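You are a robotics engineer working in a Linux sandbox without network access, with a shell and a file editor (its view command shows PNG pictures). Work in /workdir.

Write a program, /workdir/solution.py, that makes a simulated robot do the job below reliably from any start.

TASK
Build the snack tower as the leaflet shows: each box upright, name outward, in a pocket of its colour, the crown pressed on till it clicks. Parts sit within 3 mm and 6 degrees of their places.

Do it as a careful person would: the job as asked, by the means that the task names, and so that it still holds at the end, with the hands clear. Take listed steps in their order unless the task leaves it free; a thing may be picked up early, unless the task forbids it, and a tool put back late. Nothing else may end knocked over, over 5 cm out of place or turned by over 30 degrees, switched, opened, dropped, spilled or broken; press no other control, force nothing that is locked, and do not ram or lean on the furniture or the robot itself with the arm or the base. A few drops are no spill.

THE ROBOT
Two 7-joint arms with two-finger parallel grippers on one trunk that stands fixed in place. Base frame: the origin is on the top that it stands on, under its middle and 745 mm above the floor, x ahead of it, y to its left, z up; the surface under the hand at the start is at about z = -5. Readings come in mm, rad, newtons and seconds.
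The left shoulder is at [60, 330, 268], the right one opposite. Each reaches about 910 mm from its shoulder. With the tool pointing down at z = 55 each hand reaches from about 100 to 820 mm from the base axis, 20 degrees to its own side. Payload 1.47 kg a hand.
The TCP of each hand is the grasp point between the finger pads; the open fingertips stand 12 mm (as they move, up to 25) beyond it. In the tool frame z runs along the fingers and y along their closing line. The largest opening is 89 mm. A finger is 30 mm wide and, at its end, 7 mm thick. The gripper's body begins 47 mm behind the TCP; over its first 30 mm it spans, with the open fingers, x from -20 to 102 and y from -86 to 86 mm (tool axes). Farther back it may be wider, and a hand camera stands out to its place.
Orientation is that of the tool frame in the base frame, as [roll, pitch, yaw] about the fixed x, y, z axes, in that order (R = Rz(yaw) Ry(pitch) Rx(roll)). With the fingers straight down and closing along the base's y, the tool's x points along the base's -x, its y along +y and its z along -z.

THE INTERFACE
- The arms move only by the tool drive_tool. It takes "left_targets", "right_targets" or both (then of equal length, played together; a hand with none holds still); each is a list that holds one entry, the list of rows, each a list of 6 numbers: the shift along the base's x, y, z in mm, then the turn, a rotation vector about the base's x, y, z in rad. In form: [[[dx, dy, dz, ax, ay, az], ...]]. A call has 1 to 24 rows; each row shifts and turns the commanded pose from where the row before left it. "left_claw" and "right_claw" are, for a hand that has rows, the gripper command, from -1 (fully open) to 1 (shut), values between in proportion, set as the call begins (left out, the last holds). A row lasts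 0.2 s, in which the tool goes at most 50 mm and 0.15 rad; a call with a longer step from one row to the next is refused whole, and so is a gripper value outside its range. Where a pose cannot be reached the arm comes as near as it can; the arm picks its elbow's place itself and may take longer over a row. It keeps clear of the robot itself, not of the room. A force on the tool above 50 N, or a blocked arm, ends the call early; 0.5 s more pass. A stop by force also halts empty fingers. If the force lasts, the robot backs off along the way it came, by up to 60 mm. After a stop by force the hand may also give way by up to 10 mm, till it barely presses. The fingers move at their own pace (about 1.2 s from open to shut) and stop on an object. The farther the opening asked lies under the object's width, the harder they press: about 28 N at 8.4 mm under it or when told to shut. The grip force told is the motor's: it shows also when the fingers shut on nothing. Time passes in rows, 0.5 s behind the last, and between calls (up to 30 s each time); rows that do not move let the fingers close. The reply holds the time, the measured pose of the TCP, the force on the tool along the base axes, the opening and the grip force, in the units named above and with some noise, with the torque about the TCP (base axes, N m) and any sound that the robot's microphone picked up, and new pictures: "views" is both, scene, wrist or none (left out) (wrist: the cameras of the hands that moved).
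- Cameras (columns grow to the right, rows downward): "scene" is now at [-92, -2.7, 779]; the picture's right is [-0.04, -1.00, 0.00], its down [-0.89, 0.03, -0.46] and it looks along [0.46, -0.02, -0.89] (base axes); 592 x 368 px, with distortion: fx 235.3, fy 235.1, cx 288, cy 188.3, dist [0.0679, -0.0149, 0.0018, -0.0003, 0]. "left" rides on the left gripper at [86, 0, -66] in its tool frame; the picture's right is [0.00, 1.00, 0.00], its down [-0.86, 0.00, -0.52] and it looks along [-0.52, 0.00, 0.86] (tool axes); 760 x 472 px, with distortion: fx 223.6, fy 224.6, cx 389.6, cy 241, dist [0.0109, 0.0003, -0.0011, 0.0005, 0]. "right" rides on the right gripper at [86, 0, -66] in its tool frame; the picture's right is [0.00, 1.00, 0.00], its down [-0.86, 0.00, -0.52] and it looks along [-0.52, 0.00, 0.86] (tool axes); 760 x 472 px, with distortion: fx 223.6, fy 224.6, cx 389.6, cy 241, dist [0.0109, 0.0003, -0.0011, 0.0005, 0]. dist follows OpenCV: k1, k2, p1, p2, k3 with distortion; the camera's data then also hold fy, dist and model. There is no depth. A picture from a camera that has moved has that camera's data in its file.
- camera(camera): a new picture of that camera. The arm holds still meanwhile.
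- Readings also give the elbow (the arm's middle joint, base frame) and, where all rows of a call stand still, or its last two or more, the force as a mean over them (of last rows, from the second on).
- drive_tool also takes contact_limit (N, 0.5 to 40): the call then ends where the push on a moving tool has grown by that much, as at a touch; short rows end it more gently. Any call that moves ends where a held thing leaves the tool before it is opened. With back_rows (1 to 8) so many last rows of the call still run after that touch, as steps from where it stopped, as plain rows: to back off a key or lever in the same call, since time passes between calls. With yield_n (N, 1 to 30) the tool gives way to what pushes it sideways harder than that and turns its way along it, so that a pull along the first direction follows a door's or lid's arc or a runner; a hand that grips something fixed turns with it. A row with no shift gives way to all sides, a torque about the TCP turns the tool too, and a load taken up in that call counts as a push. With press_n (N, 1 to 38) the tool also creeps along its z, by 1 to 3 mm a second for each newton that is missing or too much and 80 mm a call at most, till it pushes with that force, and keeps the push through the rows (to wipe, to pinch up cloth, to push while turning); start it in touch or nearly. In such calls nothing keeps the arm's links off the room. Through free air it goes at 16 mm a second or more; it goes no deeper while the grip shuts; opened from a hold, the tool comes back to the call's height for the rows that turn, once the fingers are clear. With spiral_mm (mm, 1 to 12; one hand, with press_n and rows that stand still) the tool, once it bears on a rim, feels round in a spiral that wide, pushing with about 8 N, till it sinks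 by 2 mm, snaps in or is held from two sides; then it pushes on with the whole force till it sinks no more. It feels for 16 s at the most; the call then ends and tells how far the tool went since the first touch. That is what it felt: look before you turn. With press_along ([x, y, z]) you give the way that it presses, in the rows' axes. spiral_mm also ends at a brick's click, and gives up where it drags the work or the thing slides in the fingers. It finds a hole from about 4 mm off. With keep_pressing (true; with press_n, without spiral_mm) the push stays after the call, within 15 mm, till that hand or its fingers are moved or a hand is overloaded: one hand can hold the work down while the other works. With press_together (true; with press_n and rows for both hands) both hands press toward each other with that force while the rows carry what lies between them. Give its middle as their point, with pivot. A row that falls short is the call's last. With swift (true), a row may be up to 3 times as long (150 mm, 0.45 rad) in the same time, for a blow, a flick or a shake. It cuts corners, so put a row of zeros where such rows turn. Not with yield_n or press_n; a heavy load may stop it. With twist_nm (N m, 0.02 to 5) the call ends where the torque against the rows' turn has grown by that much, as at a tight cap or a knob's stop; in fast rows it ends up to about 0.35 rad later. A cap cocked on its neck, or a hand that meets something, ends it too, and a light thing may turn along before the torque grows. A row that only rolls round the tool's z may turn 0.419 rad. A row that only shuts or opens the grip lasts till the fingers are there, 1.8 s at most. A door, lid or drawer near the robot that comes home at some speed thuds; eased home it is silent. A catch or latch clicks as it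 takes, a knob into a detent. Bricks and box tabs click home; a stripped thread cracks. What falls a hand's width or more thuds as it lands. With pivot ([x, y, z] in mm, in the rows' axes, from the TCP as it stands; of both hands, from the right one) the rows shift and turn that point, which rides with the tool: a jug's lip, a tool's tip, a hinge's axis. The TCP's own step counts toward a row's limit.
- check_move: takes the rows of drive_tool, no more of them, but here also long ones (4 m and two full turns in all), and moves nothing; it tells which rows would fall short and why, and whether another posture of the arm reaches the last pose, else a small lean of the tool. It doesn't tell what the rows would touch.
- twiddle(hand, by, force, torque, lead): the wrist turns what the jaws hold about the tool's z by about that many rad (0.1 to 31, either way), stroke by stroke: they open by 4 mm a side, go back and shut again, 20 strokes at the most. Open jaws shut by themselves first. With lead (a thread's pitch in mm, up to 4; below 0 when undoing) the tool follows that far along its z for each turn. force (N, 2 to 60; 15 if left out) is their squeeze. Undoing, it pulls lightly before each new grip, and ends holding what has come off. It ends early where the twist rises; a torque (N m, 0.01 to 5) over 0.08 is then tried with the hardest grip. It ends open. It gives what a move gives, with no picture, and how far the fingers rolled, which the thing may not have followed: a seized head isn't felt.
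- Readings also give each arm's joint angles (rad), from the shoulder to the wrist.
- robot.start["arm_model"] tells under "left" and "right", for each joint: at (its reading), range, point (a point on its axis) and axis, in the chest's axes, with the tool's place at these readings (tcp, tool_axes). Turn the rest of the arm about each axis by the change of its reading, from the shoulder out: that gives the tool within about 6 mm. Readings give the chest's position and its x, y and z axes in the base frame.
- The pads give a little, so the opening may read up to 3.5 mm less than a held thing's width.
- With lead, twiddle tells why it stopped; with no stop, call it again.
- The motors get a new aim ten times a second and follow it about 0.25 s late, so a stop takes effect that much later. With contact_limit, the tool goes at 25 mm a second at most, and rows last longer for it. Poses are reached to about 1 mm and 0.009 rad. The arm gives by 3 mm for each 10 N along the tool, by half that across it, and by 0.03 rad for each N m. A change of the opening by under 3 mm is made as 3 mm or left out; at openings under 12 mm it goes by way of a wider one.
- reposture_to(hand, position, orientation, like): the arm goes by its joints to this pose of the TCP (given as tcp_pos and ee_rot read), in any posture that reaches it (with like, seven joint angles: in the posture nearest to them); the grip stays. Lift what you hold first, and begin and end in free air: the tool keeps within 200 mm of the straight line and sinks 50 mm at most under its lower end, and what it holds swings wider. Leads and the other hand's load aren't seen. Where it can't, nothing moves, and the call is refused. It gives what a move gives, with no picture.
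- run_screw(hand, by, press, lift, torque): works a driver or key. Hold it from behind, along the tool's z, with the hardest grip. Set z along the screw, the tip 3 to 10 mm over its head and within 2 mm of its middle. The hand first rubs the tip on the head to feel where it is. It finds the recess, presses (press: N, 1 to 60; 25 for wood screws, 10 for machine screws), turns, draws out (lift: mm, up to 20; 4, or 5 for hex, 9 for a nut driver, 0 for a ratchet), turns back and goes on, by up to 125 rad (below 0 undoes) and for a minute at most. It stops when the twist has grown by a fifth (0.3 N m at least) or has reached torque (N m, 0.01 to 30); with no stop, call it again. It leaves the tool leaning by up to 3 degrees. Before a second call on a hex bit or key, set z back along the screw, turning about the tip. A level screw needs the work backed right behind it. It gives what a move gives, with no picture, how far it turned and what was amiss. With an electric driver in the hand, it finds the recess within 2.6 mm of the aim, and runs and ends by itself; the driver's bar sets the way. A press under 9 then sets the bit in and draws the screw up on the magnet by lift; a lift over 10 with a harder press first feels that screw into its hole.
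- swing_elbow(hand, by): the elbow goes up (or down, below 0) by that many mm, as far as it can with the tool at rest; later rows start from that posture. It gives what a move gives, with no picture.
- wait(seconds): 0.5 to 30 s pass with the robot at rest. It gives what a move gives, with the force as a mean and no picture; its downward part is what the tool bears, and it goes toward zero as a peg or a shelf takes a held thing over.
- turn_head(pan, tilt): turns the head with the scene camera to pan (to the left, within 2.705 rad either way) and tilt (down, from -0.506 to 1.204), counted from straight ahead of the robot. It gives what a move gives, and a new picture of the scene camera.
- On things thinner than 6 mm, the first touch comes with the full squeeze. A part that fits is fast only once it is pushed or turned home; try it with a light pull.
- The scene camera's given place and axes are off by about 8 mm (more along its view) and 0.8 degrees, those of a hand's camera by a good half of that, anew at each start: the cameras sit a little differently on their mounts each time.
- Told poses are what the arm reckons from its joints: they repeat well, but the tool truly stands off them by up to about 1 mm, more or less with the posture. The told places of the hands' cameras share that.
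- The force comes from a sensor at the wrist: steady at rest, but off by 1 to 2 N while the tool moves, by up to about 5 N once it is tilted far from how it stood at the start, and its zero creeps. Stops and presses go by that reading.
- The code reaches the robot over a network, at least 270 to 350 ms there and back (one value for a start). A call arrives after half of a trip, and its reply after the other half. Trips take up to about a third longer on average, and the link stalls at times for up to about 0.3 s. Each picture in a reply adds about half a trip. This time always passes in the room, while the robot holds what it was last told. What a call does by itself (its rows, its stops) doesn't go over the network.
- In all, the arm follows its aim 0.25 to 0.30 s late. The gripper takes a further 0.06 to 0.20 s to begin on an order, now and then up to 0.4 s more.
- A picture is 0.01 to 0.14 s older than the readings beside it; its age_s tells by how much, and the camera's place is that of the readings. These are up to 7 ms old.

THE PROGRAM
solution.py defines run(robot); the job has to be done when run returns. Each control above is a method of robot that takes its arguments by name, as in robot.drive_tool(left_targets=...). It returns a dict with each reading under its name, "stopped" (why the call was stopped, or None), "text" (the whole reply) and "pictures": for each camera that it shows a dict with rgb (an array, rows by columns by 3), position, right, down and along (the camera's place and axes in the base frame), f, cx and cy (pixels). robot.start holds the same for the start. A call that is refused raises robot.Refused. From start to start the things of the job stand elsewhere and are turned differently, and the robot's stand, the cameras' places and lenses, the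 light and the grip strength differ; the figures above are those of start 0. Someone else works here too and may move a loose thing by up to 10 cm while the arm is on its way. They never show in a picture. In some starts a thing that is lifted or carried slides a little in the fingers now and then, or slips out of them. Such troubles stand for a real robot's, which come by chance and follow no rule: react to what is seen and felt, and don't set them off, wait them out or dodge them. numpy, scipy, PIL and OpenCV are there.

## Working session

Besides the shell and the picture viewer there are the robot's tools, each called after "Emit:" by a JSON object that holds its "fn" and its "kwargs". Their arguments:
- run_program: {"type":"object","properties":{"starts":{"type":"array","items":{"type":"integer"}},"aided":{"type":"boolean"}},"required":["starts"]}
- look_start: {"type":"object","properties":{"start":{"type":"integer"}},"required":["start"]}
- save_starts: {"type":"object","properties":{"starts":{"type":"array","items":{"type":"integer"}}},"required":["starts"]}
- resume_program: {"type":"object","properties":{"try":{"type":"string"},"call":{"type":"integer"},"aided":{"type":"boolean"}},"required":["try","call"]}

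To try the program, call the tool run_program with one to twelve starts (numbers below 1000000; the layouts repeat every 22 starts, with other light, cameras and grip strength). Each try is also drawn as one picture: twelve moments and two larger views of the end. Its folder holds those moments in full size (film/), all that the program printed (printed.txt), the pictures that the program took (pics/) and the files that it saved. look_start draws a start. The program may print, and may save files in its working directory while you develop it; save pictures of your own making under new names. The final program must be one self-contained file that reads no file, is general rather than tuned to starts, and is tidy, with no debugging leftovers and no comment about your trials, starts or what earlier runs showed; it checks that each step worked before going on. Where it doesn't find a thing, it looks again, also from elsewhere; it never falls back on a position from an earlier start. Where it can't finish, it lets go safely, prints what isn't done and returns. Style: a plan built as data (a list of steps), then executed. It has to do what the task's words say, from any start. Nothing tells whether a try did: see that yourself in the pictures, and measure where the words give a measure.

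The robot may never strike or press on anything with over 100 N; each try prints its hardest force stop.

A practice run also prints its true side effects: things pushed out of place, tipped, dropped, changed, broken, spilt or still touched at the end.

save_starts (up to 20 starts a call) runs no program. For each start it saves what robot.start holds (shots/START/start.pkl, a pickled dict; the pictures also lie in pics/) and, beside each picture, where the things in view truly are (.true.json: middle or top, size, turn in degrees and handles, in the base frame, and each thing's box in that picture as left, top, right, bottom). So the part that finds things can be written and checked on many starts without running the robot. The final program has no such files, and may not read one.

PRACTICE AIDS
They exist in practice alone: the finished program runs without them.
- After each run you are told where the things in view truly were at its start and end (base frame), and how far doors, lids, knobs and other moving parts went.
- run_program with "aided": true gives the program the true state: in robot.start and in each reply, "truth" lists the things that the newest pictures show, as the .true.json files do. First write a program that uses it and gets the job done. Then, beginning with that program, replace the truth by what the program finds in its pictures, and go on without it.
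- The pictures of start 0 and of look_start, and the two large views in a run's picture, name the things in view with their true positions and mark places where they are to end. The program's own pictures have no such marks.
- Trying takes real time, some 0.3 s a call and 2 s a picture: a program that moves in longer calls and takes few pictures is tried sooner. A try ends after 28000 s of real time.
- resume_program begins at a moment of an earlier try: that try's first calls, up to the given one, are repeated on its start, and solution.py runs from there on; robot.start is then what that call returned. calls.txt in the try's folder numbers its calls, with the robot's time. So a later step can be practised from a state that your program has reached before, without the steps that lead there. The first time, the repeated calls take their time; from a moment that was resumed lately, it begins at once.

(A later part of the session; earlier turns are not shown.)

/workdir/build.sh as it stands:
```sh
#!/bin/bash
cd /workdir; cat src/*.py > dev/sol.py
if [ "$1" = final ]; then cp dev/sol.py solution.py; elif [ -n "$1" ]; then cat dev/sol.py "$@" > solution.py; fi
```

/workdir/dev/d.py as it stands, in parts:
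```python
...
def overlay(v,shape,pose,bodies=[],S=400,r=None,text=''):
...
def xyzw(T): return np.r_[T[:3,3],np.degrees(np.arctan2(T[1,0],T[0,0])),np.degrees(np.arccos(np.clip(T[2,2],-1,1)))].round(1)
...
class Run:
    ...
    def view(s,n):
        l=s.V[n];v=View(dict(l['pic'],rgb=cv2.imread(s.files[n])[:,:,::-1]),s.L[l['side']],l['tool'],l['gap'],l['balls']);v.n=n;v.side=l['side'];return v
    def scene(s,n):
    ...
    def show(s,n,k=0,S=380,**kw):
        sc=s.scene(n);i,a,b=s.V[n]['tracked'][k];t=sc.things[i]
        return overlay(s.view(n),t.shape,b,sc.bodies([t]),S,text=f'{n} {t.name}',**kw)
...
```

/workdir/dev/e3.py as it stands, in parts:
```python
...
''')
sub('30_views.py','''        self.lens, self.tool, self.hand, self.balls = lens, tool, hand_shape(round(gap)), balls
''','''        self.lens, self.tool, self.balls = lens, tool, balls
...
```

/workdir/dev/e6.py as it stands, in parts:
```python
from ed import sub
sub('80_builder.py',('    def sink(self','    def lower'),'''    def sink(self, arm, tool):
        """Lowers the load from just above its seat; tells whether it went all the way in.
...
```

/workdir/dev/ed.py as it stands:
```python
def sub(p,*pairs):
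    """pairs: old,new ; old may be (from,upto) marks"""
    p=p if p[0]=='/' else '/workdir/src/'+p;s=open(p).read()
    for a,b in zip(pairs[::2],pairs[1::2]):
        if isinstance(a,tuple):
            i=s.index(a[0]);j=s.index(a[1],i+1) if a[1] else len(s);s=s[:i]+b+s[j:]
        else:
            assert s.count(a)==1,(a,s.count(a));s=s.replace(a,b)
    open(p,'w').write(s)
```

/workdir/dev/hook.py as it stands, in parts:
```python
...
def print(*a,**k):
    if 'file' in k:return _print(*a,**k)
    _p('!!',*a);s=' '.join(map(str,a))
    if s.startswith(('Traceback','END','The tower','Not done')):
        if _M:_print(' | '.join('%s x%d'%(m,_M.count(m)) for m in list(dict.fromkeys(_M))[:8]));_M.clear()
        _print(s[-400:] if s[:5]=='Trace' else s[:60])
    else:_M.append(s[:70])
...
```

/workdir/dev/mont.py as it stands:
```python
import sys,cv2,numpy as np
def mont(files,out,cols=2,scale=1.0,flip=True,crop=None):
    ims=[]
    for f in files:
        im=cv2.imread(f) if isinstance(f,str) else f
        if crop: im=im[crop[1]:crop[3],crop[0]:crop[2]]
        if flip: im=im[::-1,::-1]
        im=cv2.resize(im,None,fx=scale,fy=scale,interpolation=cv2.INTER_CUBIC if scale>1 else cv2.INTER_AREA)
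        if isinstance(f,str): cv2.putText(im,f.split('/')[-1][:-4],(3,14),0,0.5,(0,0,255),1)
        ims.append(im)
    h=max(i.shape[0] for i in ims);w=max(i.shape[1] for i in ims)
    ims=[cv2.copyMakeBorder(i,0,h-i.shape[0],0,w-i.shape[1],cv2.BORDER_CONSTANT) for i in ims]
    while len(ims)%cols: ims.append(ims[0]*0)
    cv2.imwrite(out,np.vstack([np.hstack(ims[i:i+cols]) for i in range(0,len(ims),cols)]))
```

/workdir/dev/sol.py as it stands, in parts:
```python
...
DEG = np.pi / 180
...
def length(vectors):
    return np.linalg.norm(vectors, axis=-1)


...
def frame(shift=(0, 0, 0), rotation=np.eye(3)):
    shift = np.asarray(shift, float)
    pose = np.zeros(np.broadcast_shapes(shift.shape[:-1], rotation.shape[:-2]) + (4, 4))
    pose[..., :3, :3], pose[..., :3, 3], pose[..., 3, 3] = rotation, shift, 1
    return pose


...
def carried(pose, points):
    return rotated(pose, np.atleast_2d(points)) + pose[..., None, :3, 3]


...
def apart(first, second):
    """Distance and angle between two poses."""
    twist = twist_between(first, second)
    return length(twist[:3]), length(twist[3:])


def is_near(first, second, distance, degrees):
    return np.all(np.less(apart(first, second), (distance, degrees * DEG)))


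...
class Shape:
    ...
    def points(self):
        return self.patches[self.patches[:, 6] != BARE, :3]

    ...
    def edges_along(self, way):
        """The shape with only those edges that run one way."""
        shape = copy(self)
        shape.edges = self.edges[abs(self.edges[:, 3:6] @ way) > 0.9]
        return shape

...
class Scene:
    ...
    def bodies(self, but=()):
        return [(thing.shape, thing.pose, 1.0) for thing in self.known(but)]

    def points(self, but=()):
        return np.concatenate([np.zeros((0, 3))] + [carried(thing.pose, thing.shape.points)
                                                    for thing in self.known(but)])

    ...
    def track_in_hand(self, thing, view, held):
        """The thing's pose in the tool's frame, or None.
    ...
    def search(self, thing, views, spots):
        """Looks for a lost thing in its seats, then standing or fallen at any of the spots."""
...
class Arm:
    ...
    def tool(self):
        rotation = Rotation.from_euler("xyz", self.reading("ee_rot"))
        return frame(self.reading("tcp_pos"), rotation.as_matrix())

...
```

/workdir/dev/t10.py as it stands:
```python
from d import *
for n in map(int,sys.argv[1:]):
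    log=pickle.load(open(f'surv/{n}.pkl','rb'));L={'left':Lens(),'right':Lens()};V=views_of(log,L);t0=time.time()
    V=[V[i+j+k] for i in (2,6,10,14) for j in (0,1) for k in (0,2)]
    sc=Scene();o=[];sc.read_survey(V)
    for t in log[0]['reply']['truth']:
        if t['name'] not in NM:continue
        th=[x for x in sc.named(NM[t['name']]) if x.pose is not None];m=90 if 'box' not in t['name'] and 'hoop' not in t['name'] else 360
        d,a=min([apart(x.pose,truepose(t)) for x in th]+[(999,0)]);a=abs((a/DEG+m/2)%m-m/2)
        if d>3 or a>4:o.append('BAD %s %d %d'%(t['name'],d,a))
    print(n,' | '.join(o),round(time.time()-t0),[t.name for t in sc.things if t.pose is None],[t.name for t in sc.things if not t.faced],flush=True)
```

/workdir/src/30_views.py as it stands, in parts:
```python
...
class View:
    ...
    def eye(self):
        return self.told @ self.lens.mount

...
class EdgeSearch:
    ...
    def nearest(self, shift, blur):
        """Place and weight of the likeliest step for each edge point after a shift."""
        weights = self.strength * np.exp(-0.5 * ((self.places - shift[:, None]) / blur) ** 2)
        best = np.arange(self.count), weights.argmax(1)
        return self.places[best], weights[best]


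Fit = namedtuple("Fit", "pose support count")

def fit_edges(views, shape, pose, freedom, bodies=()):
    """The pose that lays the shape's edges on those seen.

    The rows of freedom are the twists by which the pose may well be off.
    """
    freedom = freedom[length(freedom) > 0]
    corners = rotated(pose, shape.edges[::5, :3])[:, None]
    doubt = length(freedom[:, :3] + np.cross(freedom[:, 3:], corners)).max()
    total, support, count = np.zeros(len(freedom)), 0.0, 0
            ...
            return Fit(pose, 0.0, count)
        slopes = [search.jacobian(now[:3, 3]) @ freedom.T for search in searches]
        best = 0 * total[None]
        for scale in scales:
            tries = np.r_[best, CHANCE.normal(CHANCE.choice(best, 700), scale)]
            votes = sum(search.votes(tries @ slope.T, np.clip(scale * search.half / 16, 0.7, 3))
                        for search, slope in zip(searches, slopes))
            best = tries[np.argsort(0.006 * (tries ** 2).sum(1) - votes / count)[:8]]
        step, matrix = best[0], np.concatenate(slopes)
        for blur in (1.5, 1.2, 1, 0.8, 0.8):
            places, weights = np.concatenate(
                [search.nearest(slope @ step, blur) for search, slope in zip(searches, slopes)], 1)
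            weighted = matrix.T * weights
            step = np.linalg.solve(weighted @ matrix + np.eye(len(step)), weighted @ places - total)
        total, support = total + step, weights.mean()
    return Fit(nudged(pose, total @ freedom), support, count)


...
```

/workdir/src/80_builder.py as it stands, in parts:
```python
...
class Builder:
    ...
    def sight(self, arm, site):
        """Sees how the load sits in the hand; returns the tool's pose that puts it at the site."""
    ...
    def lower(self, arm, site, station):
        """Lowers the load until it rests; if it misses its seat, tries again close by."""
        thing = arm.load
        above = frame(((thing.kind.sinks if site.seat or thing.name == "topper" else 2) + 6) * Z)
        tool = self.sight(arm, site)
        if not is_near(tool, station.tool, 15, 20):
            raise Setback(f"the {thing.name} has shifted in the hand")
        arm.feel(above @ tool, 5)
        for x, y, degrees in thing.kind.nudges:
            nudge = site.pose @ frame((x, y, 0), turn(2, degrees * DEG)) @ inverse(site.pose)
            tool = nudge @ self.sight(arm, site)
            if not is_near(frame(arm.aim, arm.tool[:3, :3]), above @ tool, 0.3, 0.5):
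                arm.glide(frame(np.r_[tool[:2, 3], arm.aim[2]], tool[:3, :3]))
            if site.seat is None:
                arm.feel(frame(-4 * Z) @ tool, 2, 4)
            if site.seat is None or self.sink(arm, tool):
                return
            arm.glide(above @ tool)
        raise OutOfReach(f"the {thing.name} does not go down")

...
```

```bash
cd /workdir && grep -B62 -A8 "does not go down" runs/033_start71/trace.txt | grep -v "track base" | cut -c1-150 | awk 'NR<26 || NR>46'; for s in 66 67 68 69 70 71 72 73 74 75 76 77; do echo $s $(grep -E "track (small hoop|topper).*off" runs/033_start$s/trace.txt | awk '/small/{a=$0} /topper/{b=$0} END{sub(/.*off/,"",a);sub(/.*off/,"",b);print a,b}') $(grep -c "feel (1.2, 3) True" runs/033_start$s/trace.txt) $(grep -c SPIRAL runs/033_start$s/trace.txt); done
```

```text
   track yellow box [41] OK m1.95 q1.23 s1.21 w1233 n84 [ 0.4 -0.4  0.4 -0.   0.  -0.1]
   feel (5,) False [-0.1  0.1  0.2  0.1  0.  -0.1] [ 0.5 -0.8 -0.4]
   held gap 17.3 F 11.0 [-0.   0.   0.2  0.   0.   0. ]
   track yellow box [42] OK m2.04 q1.22 s1.31 w823 n24 [-0.3 -0.   0.6 -0.  -0.2 -0. ]
   feel (5,) False [-0.3 -0.7  0.1 -0.1  0.   0.3] [ 0.2 -0.4 -0.3]
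   track yellow box [43] OK m2.03 q1.23 s1.29 w1229 n24 [-0.4  0.   0.5 -0.  -0.2 -0. ]
   feel (1.2, 3) False [-0.2 -0.5  0.5 -0.   0.  -0.2] [ 0.5 -0.6 -0.4]
   feel (2, 4) True [ 0.  -0.6  4.2  0.   0.   0.3] [0.5 0.2 0.5]
   track yellow box [44] OK m1.89 q1.23 s1.15 w1100 n74 [-0.1 -0.1  0.2 -0.1 -0.  -0.3]
MOVE call 145 t355 yellow box right 0 c6 w18 g0 lean 30/30 [ 150.9 -472.7   -9.6] [ 257.8 -409.1    4.6]
   track yellow box [45] OK m2.00 q1.20 s1.28 w618 n54 [-0.   0.  -0.2  0.4 -0.  -0.6]
   track yellow box [46] OK m1.92 q1.22 s1.19 w819 n54 [ 1.3 -0.1 -0.3 -0.2 -0.   0.4]
   feel (5,) False [-0.2  0.6  0.2  0.1  0.   0.1] [ 0.6 -0.4 -0.8]
   held gap 17.3 F 10.9 [-0.3  0.  -0.1  0.   0.   0. ]
   track yellow box [47] OK m2.01 q1.21 s1.28 w655 n24 [-0.6  0.   0.5  0.   0.2 -0. ]
   feel (5,) False [ 0.6 -0.2 -0.3  0.   0.1  0.1] [ 0.6 -0.4 -0.8]
   track yellow box [48] OK m2.05 q1.21 s1.32 w668 n24 [ 2.2  0.   1.   0.   2.4 -0. ]
   feel (1.2, 3) True [ 0.4  0.   4.2  0.  -0.2 -0.1] [ 0.5 -0.1 -0.4]
   track yellow box [49] OK m2.02 q1.18 s1.32 w779 n24 [ 3.5  0.   0.5  0.   2.  -0. ]
   feel (1.2, 3) True [ 0.1 -0.7  5.1 -0.1  0.   0.2] [ 0.2 -0.1 -0.1]
   track yellow box [50] OK m2.00 q1.16 s1.31 w685 n24 [ 3.7 -0.  -0.1  0.   2.1  0. ]
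   feel (1.2, 3) True [-0.3 -0.7  6.3  0.2 -0.1 -0.1] [0.1 0.  0.2]
   track yellow box [51] OK m1.95 q1.11 s1.29 w626 n24 [ 4.7  0.  -0.6  0.   2.2 -0. ]
   feel (1.2, 3) True [ 0.5 -0.7  7.7 -0.3 -0.  -0.4] [ 0.4 -0.4  0.1]
   track yellow box [52] OK m1.93 q1.04 s1.30 w642 n24 [ 3.9 -0.  -0.9 -0.   2.  -0. ]
   feel (5,) True [ 0.5  0.5  1.6 -0.   0.1  0. ] [ 0.3 -1.2  0.4]
   track yellow box [63] LOST m0.69 q0.30 s0.51 w986 n16 [ 0. -0. -0.  0.  0. -0.]
   feel (2, 4) True [ 0.7  0.5 13.5 -0.   0.1  0. ] [ 0.5 -1.3  0.1]
   track yellow box [64] OK m0.88 q0.52 s0.57 w1260 n106 [-20.2  -0.1  14.9  -2.1   0.   -3.7]
MOVE call 232 t494 yellow box right 0 c3 w42 g1 lean 15/15 [ 319.7 -129.5   -9.6] [ 258.  -409.3    4.3]
   track yellow box [68] OK m1.84 q1.17 s1.14 w1344 n88 [-0.4  0.2  0.6  0.2 -0.  -0.6]
   track yellow box [69] OK m1.76 q1.16 s1.06 w1843 n103 [ 0.7 -0.2 -0.5 -0.1 -0.   0.4]
66 [-0.3 1.5 0.8 -0.5 -0.1 0. ] [ 0.5 0.3 -0.5 2.4 1.6 0.2] 5 0
67 [ 0. 0.4 0.6 -0.1 -0.1 -1. ] [-0. -0.4 -0.6 2.3 0.7 -0.3] 3 0
68 [ 0.5 0.9 0.6 -0.4 -0.1 -0. ] [-0.1 -0.3 -1.2 2.5 0.7 1.2] 8 1
69 [ 0.2 1.5 0.5 -0.2 0.1 0. ] [-0.4 -0.4 -0.8 1.7 -1.3 -0.8] 2 0
70 [-0.1 0.4 0.8 -0.1 0.2 2. ] [ 0.3 -0.4 -1.3 2.5 0.6 -0.2] 4 0
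71 [ 0.5 0.8 0.5 -0.4 -0.1 -0. ] [ 0.4 -0.4 -1.1 1.5 1.7 -0.8] 20 0
72 [ 0.6 1.1 0.7 -0.3 0.2 -1. ] [ 0.3 -0.6 -2. 3.2 0.3 0.2] 3 2
73 [ 0.4 0.6 0.1 -0. 0.1 1. ] [ 0. 0.1 -0.8 3.1 0.4 -1.9] 4 3
74 [ 0.2 0.1 0.1 -0.1 0.1 0. ] [-0.3 -0.3 -0.6 2.1 -1.3 0.1] 6 1
75 [ 0. 0.7 0.5 -0.2 0.3 1. ] [ 0.3 -0.3 -1. 3.2 -0.1 0.5] 5 2
76 [ 0.1 0.7 0.5 -0.1 0.1 1. ] [-0.1 0. -0.9 2. -1.9 -0. ] 11 0
77 [-0.1 1.1 0.7 -0. -0. 1. ] [ 0.1 -0.1 -0.9 2.7 0.8 0. ] 9 1
```

```bash
cd /workdir/dev && export OMP_NUM_THREADS=1 && cat > t75.py <<'E'
from d import *
R=Run('033_start71');ims=[]
for n in (46,47,48,49,50,52,55,58,62,64):
    sc=R.scene(n);i,a,b=R.V[n]['tracked'][0];t=sc.things[i];c=carried(b,37.5*Z)[0]
    T=min([x for x in R.V[n]['truth'] if 'wafer' in x['name']],key=lambda x:length(np.array(x['centre'])-c));print(n,c.round(1),xyzw(b)[3:],{k:v for k,v in T.items() if k in('centre','foot_top_z','tilt','yaw')},xyzw(R.V[n]['tool']))
    ims.append(R.show(n,0,300,r=75))
mont(ims,'/tmp/a.png',5,flip=False)
E
python t75.py
```

```text
46 [ 151.1 -471.8   28.8] [-109.5    0. ] {'centre': [151.0, -473.0, 28.0], 'yaw': -110.0, 'tilt': 0, 'foot_top_z': [-10.0, 65.0]} [ 148.5 -479.1   98.6   71.   150.3]
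47 [ 258.  -409.5  156. ] [-84.4   0.3] {'centre': [258.0, -410.0, 156.0], 'yaw': -85.0, 'tilt': 1, 'foot_top_z': [118.0, 193.0]} [ 258.7 -416.   191.9   95.6  150. ]
48 [ 258.  -408.1   64.4] [-84.4   2.4] {'centre': [258.0, -410.0, 63.0], 'yaw': -85.0, 'tilt': 0, 'foot_top_z': [26.0, 101.0]} [ 258.8 -415.9   99.4   95.6  150. ]
49 [ 258.1 -407.7   66.2] [-84.5   2.3] {'centre': [259.0, -412.0, 64.0], 'yaw': -85.0, 'tilt': 2, 'foot_top_z': [26.0, 102.0]} [ 259.1 -416.1  100.2   95.4  152.1]
50 [ 257.3 -407.6   66.1] [-84.5   2. ] {'centre': [258.0, -414.0, 62.0], 'yaw': -85.0, 'tilt': 5, 'foot_top_z': [23.0, 101.0]} [ 258.2 -416.5   98.8   95.5  154.5]
52 [ 256.8 -407.6   67.1] [-84.2   2.5] {'centre': [258.0, -419.0, 59.0], 'yaw': -84.0, 'tilt': 9, 'foot_top_z': [19.0, 100.0]} [ 258.  -419.    95.7   95.8  158.3]
55 [ 259.7 -410.5   68.5] [-84.6   1.3] {'centre': [261.0, -428.0, 58.0], 'yaw': -84.0, 'tilt': 13, 'foot_top_z': [16.0, 99.0]} [ 261.1 -424.7   93.5   95.4  165.6]
58 [ 259.6 -406.1   72.5] [-84.5   6.3] {'centre': [262.0, -431.0, 58.0], 'yaw': -84.0, 'tilt': 10, 'foot_top_z': [17.0, 99.0]} [ 261.6 -426.4   90.6   95.5  175.5]
62 [ 277.2 -130.1  151.9] [ 0.  14.4] {'centre': [302.0, -130.0, 141.0], 'yaw': 0.0, 'tilt': 15, 'foot_top_z': [99.0, 183.0]} [ 291.4 -130.2  168.6  179.9  165.1]
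64 [ 297.  -130.    25.1] [4.3 0. ] {'centre': [320.0, -130.0, 28.0], 'yaw': 0.0, 'tilt': 0, 'foot_top_z': [-10.0, 65.0]} [ 281.7 -130.1  172.8 -179.9  150.8]
```

View /tmp/a.png

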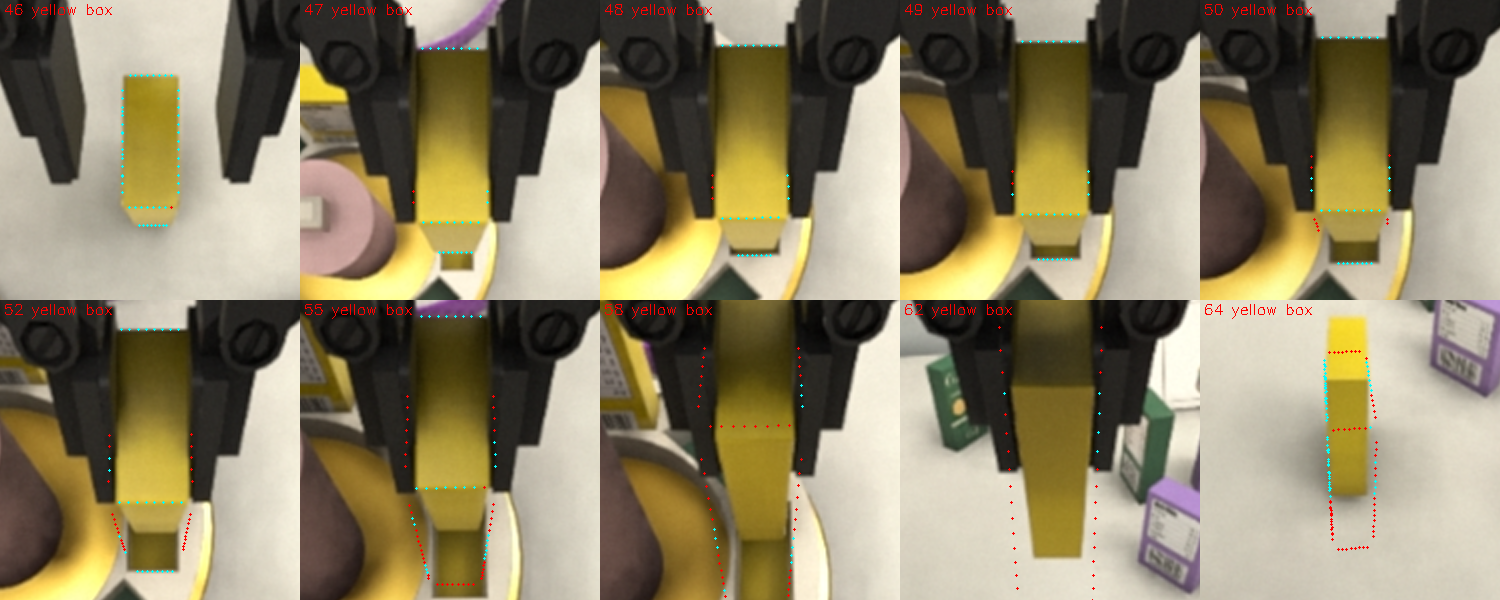

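```bash
cd /workdir/dev && export OMP_NUM_THREADS=1 && cat > t76.py <<'E'
# in-hand box tracking against truth
from d import *
tot=0;bad=[];moved=0
for d in sorted(glob.glob(f'/workdir/runs/{sys.argv[1]}')):
    R=Run(d.split('/')[-1])
    for n,l in enumerate(R.V):
        if l['by']!='sight' or (d.endswith('33_start71') and 48<n<64):continue
        a=l['state']['arms'][l['side']];
        if l['state']['things'][a['load']]['name'][-3:]!='box':continue
        sc=R.scene(n);t=sc.things[a['load']];v=R.view(n);h=t.shape.points[:,2].max()/2
        for k in range(3):
            H=sc.track_in_hand(t,v,a['held']);tot+=1
            if H is a['held']:continue
            moved+=1
            if H is None:bad.append((d[-2:],n,None));continue
            c=carried(v.tool@H,h*Z)[0];c0=carried(v.tool@a['held'],h*Z)[0]
            T=min(l['truth'],key=lambda x:length(np.array(x['centre'])-c))
            bad.append((d[-2:],n,round(apart(H,a['held'])[1]/DEG,1),round(length((c0-T['centre'])[:2]),1),round(length((c-T['centre'])[:2]),1)))
print(tot,moved);print(' '.join('/'.join(map(str,b)) for b in bad))
E
(python t76.py '033_start6*' & python t76.py '033_start7*'; wait)
python - <<'E'
from ed import sub
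sub('30_views.py',
('        step, matrix = best[0], np.concatenate(slopes)','    return Fit(nudged'),
'''        outcomes = [settled(searches, slopes, step, total) for step in {(0,) * len(total), tuple(best[0])}]
        total, support = max(outcomes, key=lambda outcome: outcome[1] - 0.006 * outcome[0] @ outcome[0])
''',
'''def fit_edges(''','''def settled(searches, slopes, step, earlier):
    """Refines a step, made after an earlier one, on the nearest edges; gives their sum and its support."""
    matrix = np.concatenate(slopes)
    for blur in (1.5, 1.2, 1, 0.8, 0.8):
        places, weights = np.concatenate(
            [search.nearest(slope @ step, blur) for search, slope in zip(searches, slopes)], 1)
        weighted = matrix.T * weights
        step = np.linalg.solve(weighted @ matrix + np.eye(len(step)), weighted @ places - earlier)
    return earlier + step, weights.mean()


def fit_edges(''')
E
cd ..; ./build.sh; cd dev; (python t76.py '033_start6*' & python t76.py '033_start7*'; wait)
```

```text
327 13
67/55/0.6/0.4/0.8 67/55/0.6/0.4/0.8 67/55/0.6/0.4/0.8 67/65/0.7/0.5/0.5 67/65/0.7/0.5/0.5 67/65/0.7/0.5/0.5 68/48/1.5/1.2/1.6 68/63/0.9/1.5/0.7 68/63/0.9/1.5/0.7 68/63/0.9/1.5/0.7 68/91/1.2/0.6/0.9 68/91/1.2/0.6/0.9 68/91/1.2/0.6/0.9
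714 53
70/48/1.2/0.8/1.5 70/48/1.2/0.8/1.5 70/48/1.2/0.8/1.5 71/37/0.6/0.1/0.1 71/37/0.6/0.1/0.1 71/37/0.6/0.1/0.1 71/48/2.4/1.1/1.9 71/48/2.4/1.1/1.9 72/97/1.6/0.6/0.5 72/97/1.6/0.6/0.5 72/97/1.6/0.6/0.5 73/30/0.8/1.1/0.2 73/30/0.8/1.1/0.2 73/30/0.8/1.1/0.2 73/45/2.4/0.8/0.7 73/45/2.4/0.8/0.7 73/45/2.4/0.8/0.7 74/47/0.0/1.5/0.0 74/47/0.0/1.5/0.0 74/47/0.0/1.5/0.0 74/52/0.4/1.1/1.0 74/52/0.4/1.1/1.0 74/52/0.4/1.1/1.0 74/62/1.5/0.5/1.7 74/62/0.4/0.5/0.1 74/62/0.3/0.5/0.1 74/67/0.2/1.1/0.7 74/67/0.2/1.1/0.7 74/67/0.2/1.1/0.7 74/109/4.2/1.1/1.9 74/109/4.2/1.1/1.9 74/109/4.2/1.1/1.9 74/110/5.9/1.2/2.5 74/110/5.9/1.2/2.5 74/110/5.9/1.2/2.5 74/111/3.7/2.9/0.5 74/111/3.7/2.9/0.5 74/111/3.7/2.9/0.5 74/116/1.8/0.6/1.6 74/116/1.8/0.6/1.6 74/116/1.8/0.6/1.6 76/70/1.5/1.2/2.6 77/35/4.5/0.6/3.8 77/44/0.5/1.0/1.1 77/44/0.5/1.0/1.1 77/44/0.5/1.0/1.1 77/64/1.3/0.9/3.3 77/91/0.5/0.7/0.5 77/91/0.5/0.7/0.5 77/91/1.1/0.7/1.3 77/96/0.9/0.9/1.8 77/96/0.9/0.9/1.8 77/96/0.9/0.9/1.8
327 12
67/55/0.6/0.4/0.8 67/55/0.6/0.4/0.8 67/55/0.6/0.4/0.8 67/65/0.7/0.5/0.5 67/65/0.7/0.5/0.5 67/65/0.7/0.5/0.5 68/63/0.9/1.5/0.7 68/63/0.9/1.5/0.7 68/63/0.9/1.5/0.7 68/91/1.2/0.6/0.9 68/91/1.2/0.6/0.9 68/91/1.2/0.6/0.9
714 53
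70/48/1.2/0.8/1.5 70/48/1.2/0.8/1.5 70/48/1.2/0.8/1.5 70/90/1.6/0.8/1.3 70/90/1.6/0.8/1.3 70/90/1.6/0.8/1.3 71/37/0.6/0.1/0.1 71/37/0.6/0.1/0.1 71/37/0.6/0.1/0.1 71/48/2.4/1.1/1.9 71/48/2.4/1.1/1.9 72/97/1.6/0.6/0.5 72/97/1.6/0.6/0.5 72/97/1.6/0.6/0.5 73/30/0.8/1.1/0.2 73/30/0.8/1.1/0.2 73/30/0.8/1.1/0.2 73/45/2.4/0.8/0.7 73/45/2.4/0.8/0.7 73/45/2.4/0.8/0.7 74/47/0.0/1.5/0.0 74/47/0.0/1.5/0.0 74/47/0.0/1.5/0.0 74/52/0.4/1.1/1.0 74/52/0.4/1.1/1.0 74/52/0.4/1.1/1.0 74/62/1.5/0.5/1.7 74/62/0.4/0.5/0.1 74/62/0.3/0.5/0.1 74/67/0.2/1.1/0.7 74/67/0.2/1.1/0.7 74/67/0.2/1.1/0.7 74/109/4.2/1.1/1.9 74/109/4.2/1.1/1.9 74/109/4.2/1.1/1.9 74/110/5.9/1.2/2.5 74/110/5.9/1.2/2.5 74/110/5.9/1.2/2.5 74/111/3.7/2.9/0.5 74/111/3.7/2.9/0.5 74/111/3.7/2.9/0.5 74/116/1.8/0.6/1.6 74/116/1.8/0.6/1.6 74/116/1.8/0.6/1.6 77/44/0.5/1.0/1.1 77/44/0.5/1.0/1.1 77/44/0.5/1.0/1.1 77/91/0.5/0.7/0.5 77/91/0.5/0.7/0.5 77/91/1.1/0.7/1.3 77/96/0.9/0.9/1.8 77/96/0.9/0.9/1.8 77/96/0.9/0.9/1.8
```

```bash
cd /workdir/dev && export OMP_NUM_THREADS=1 && cat > t75.py <<'E'
from d import *
ims=[]
for r,ns in ((74,(109,110,111,116)),(73,(45,)),(70,(48,))):
  R=Run(f'033_start{r}')
  for n in ns:
    l=R.V[n];a=l['state']['arms'][l['side']];sc=R.scene(n);t=sc.things[a['load']];v=R.view(n)
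    H=sc.track_in_hand(t,v,a['held']);s=t.shape.edges_along(H[1,:3])
    ims.append(np.vstack([overlay(v,s,v.tool@x,sc.bodies([t]),250,70,f'{r} {n}') for x in (a['held'],H)]))
mont(ims,'/tmp/a.png',6,flip=False)
E
python t75.py; grep -A12 "track purple box \[107\]" ../runs/033_start74/trace.txt | cut -c1-130
```

```text
   track purple box [107] OK m1.48 q1.15 s0.79 w1047 n74 [ 0.4 -0.1 -0.6 -0.1 -0.   0.6]
   track purple box [108] OK m1.68 q1.17 s0.98 w1154 n115 [-0.2  0.2  0.5  0.1 -0.  -0.4]
   feel (5,) False [ 0.1  0.5  0.5  0.2 -0.1 -0.1] [0.9 0.7 0.8]
   held gap 41.2 F 15.0 [0.1 0.  0.4 0.  0.  0. ]
   track purple box [109] OK m1.75 q1.10 s1.09 w857 n55 [-1.8  0.   0.7  0.  -4.2  0. ]
   track tier [109] OK m1.56 q0.97 s0.98 w2120 n324 [-0.5  0.1  0.2 -0.1 -0.   0.2] off [ 0.4 -0.1 -0.9  0.   0.  -1.8]
   feel (5,) False [ 0.4 -0.7 -0.1  0.1 -0.3  0.1] [1.  1.1 0.8]
   track purple box [110] OK m1.56 q0.68 s1.15 w895 n55 [ 4.1  0.   2.1  0.   5.9 -0. ]
   track tier [110] OK m1.34 q0.85 s0.83 w2227 n309 [ 0.2  0.2 -0.1  0.   0.  -0. ] off [ 0.2  0.1 -0.7  0.   0.  -1.8]
   feel (1.2, 3) True [ 0.6 -0.9  4.6  0.1  0.1  0.1] [0.6 0.7 1.7]
   track purple box [111] OK m1.72 q1.12 s1.05 w978 n55 [-5.6  0.   0.7  0.  -3.7 -0. ]
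   track tier [111] OK m1.35 q0.87 s0.83 w2224 n315 [-0.1  0.1 -0.  -0.1 -0.   0.4] off [ 0.3  0.2 -0.8  0.   0.  -2.2]
   feel (1.2, 3) False [ 0.5 -0.8 -0.5 -0.1  0.2 -0.1] [1.  0.7 0.7]
```

View /tmp/a.png

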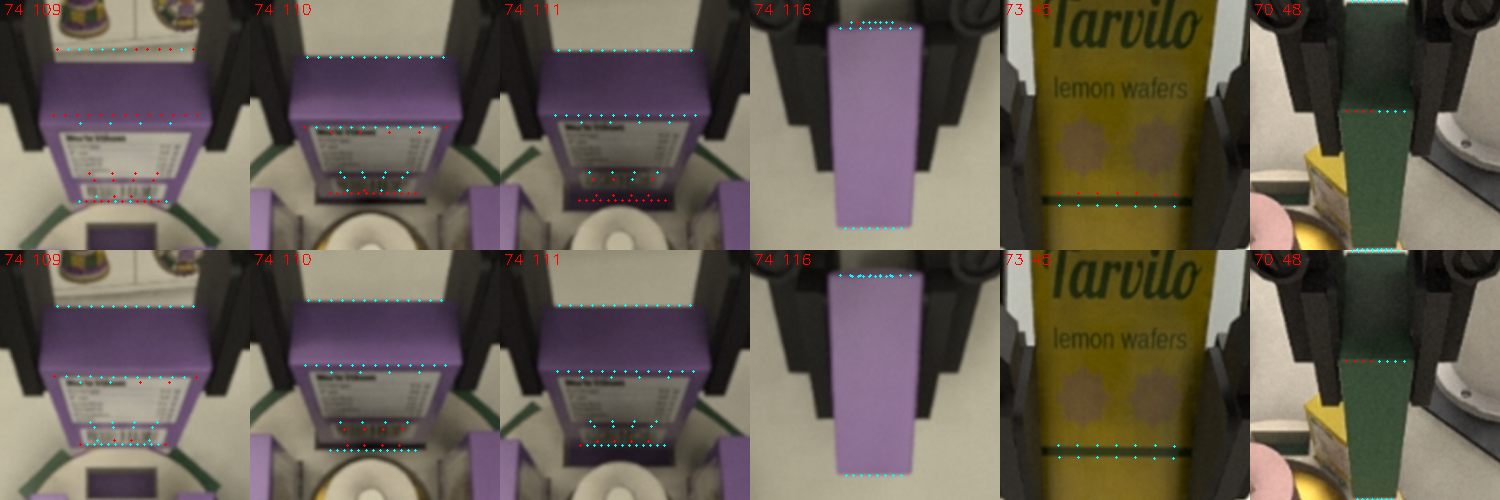

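```bash
cd /workdir/dev && export OMP_NUM_THREADS=1 && python - <<'E'
from ed import sub
sub('80_builder.py',
'''if it misses its seat, tries again close by."""''','''if it misses its seat, tries again close by.

        A pocket's edge can pass for that of a box, so each try starts from the first sighting.
        """''',
'''        tool = self.sight(arm, site)
        if not is_near(tool, station''','''        tool, held = self.sight(arm, site), arm.held
        if not is_near(tool, station''',
'''            nudge = site.pose @ frame(''','''            if "box" in thing.name:
                arm.held = held
            nudge = site.pose @ frame(''')
E
cd ..; ./build.sh dev/hook.py; cd dev; (python t10.py 0 1 2 3 4 5 > /tmp/t10a.txt 2>&1 & python t10.py 6 7 8 9 10 11 > /tmp/t10b.txt 2>&1; wait); cut -c1-120 /tmp/t10a.txt /tmp/t10b.txt | grep -v "^[0-9]*  [0-9]* \[\] \[\]"
```

```text
2 BAD tower drum 1 4 36 [] []
5 BAD small ribbon hoop 1 76 33 [] []
9 BAD large ribbon hoop 1 6 36 [] []
11 BAD coconut snack box 0 179 38 [] []
```

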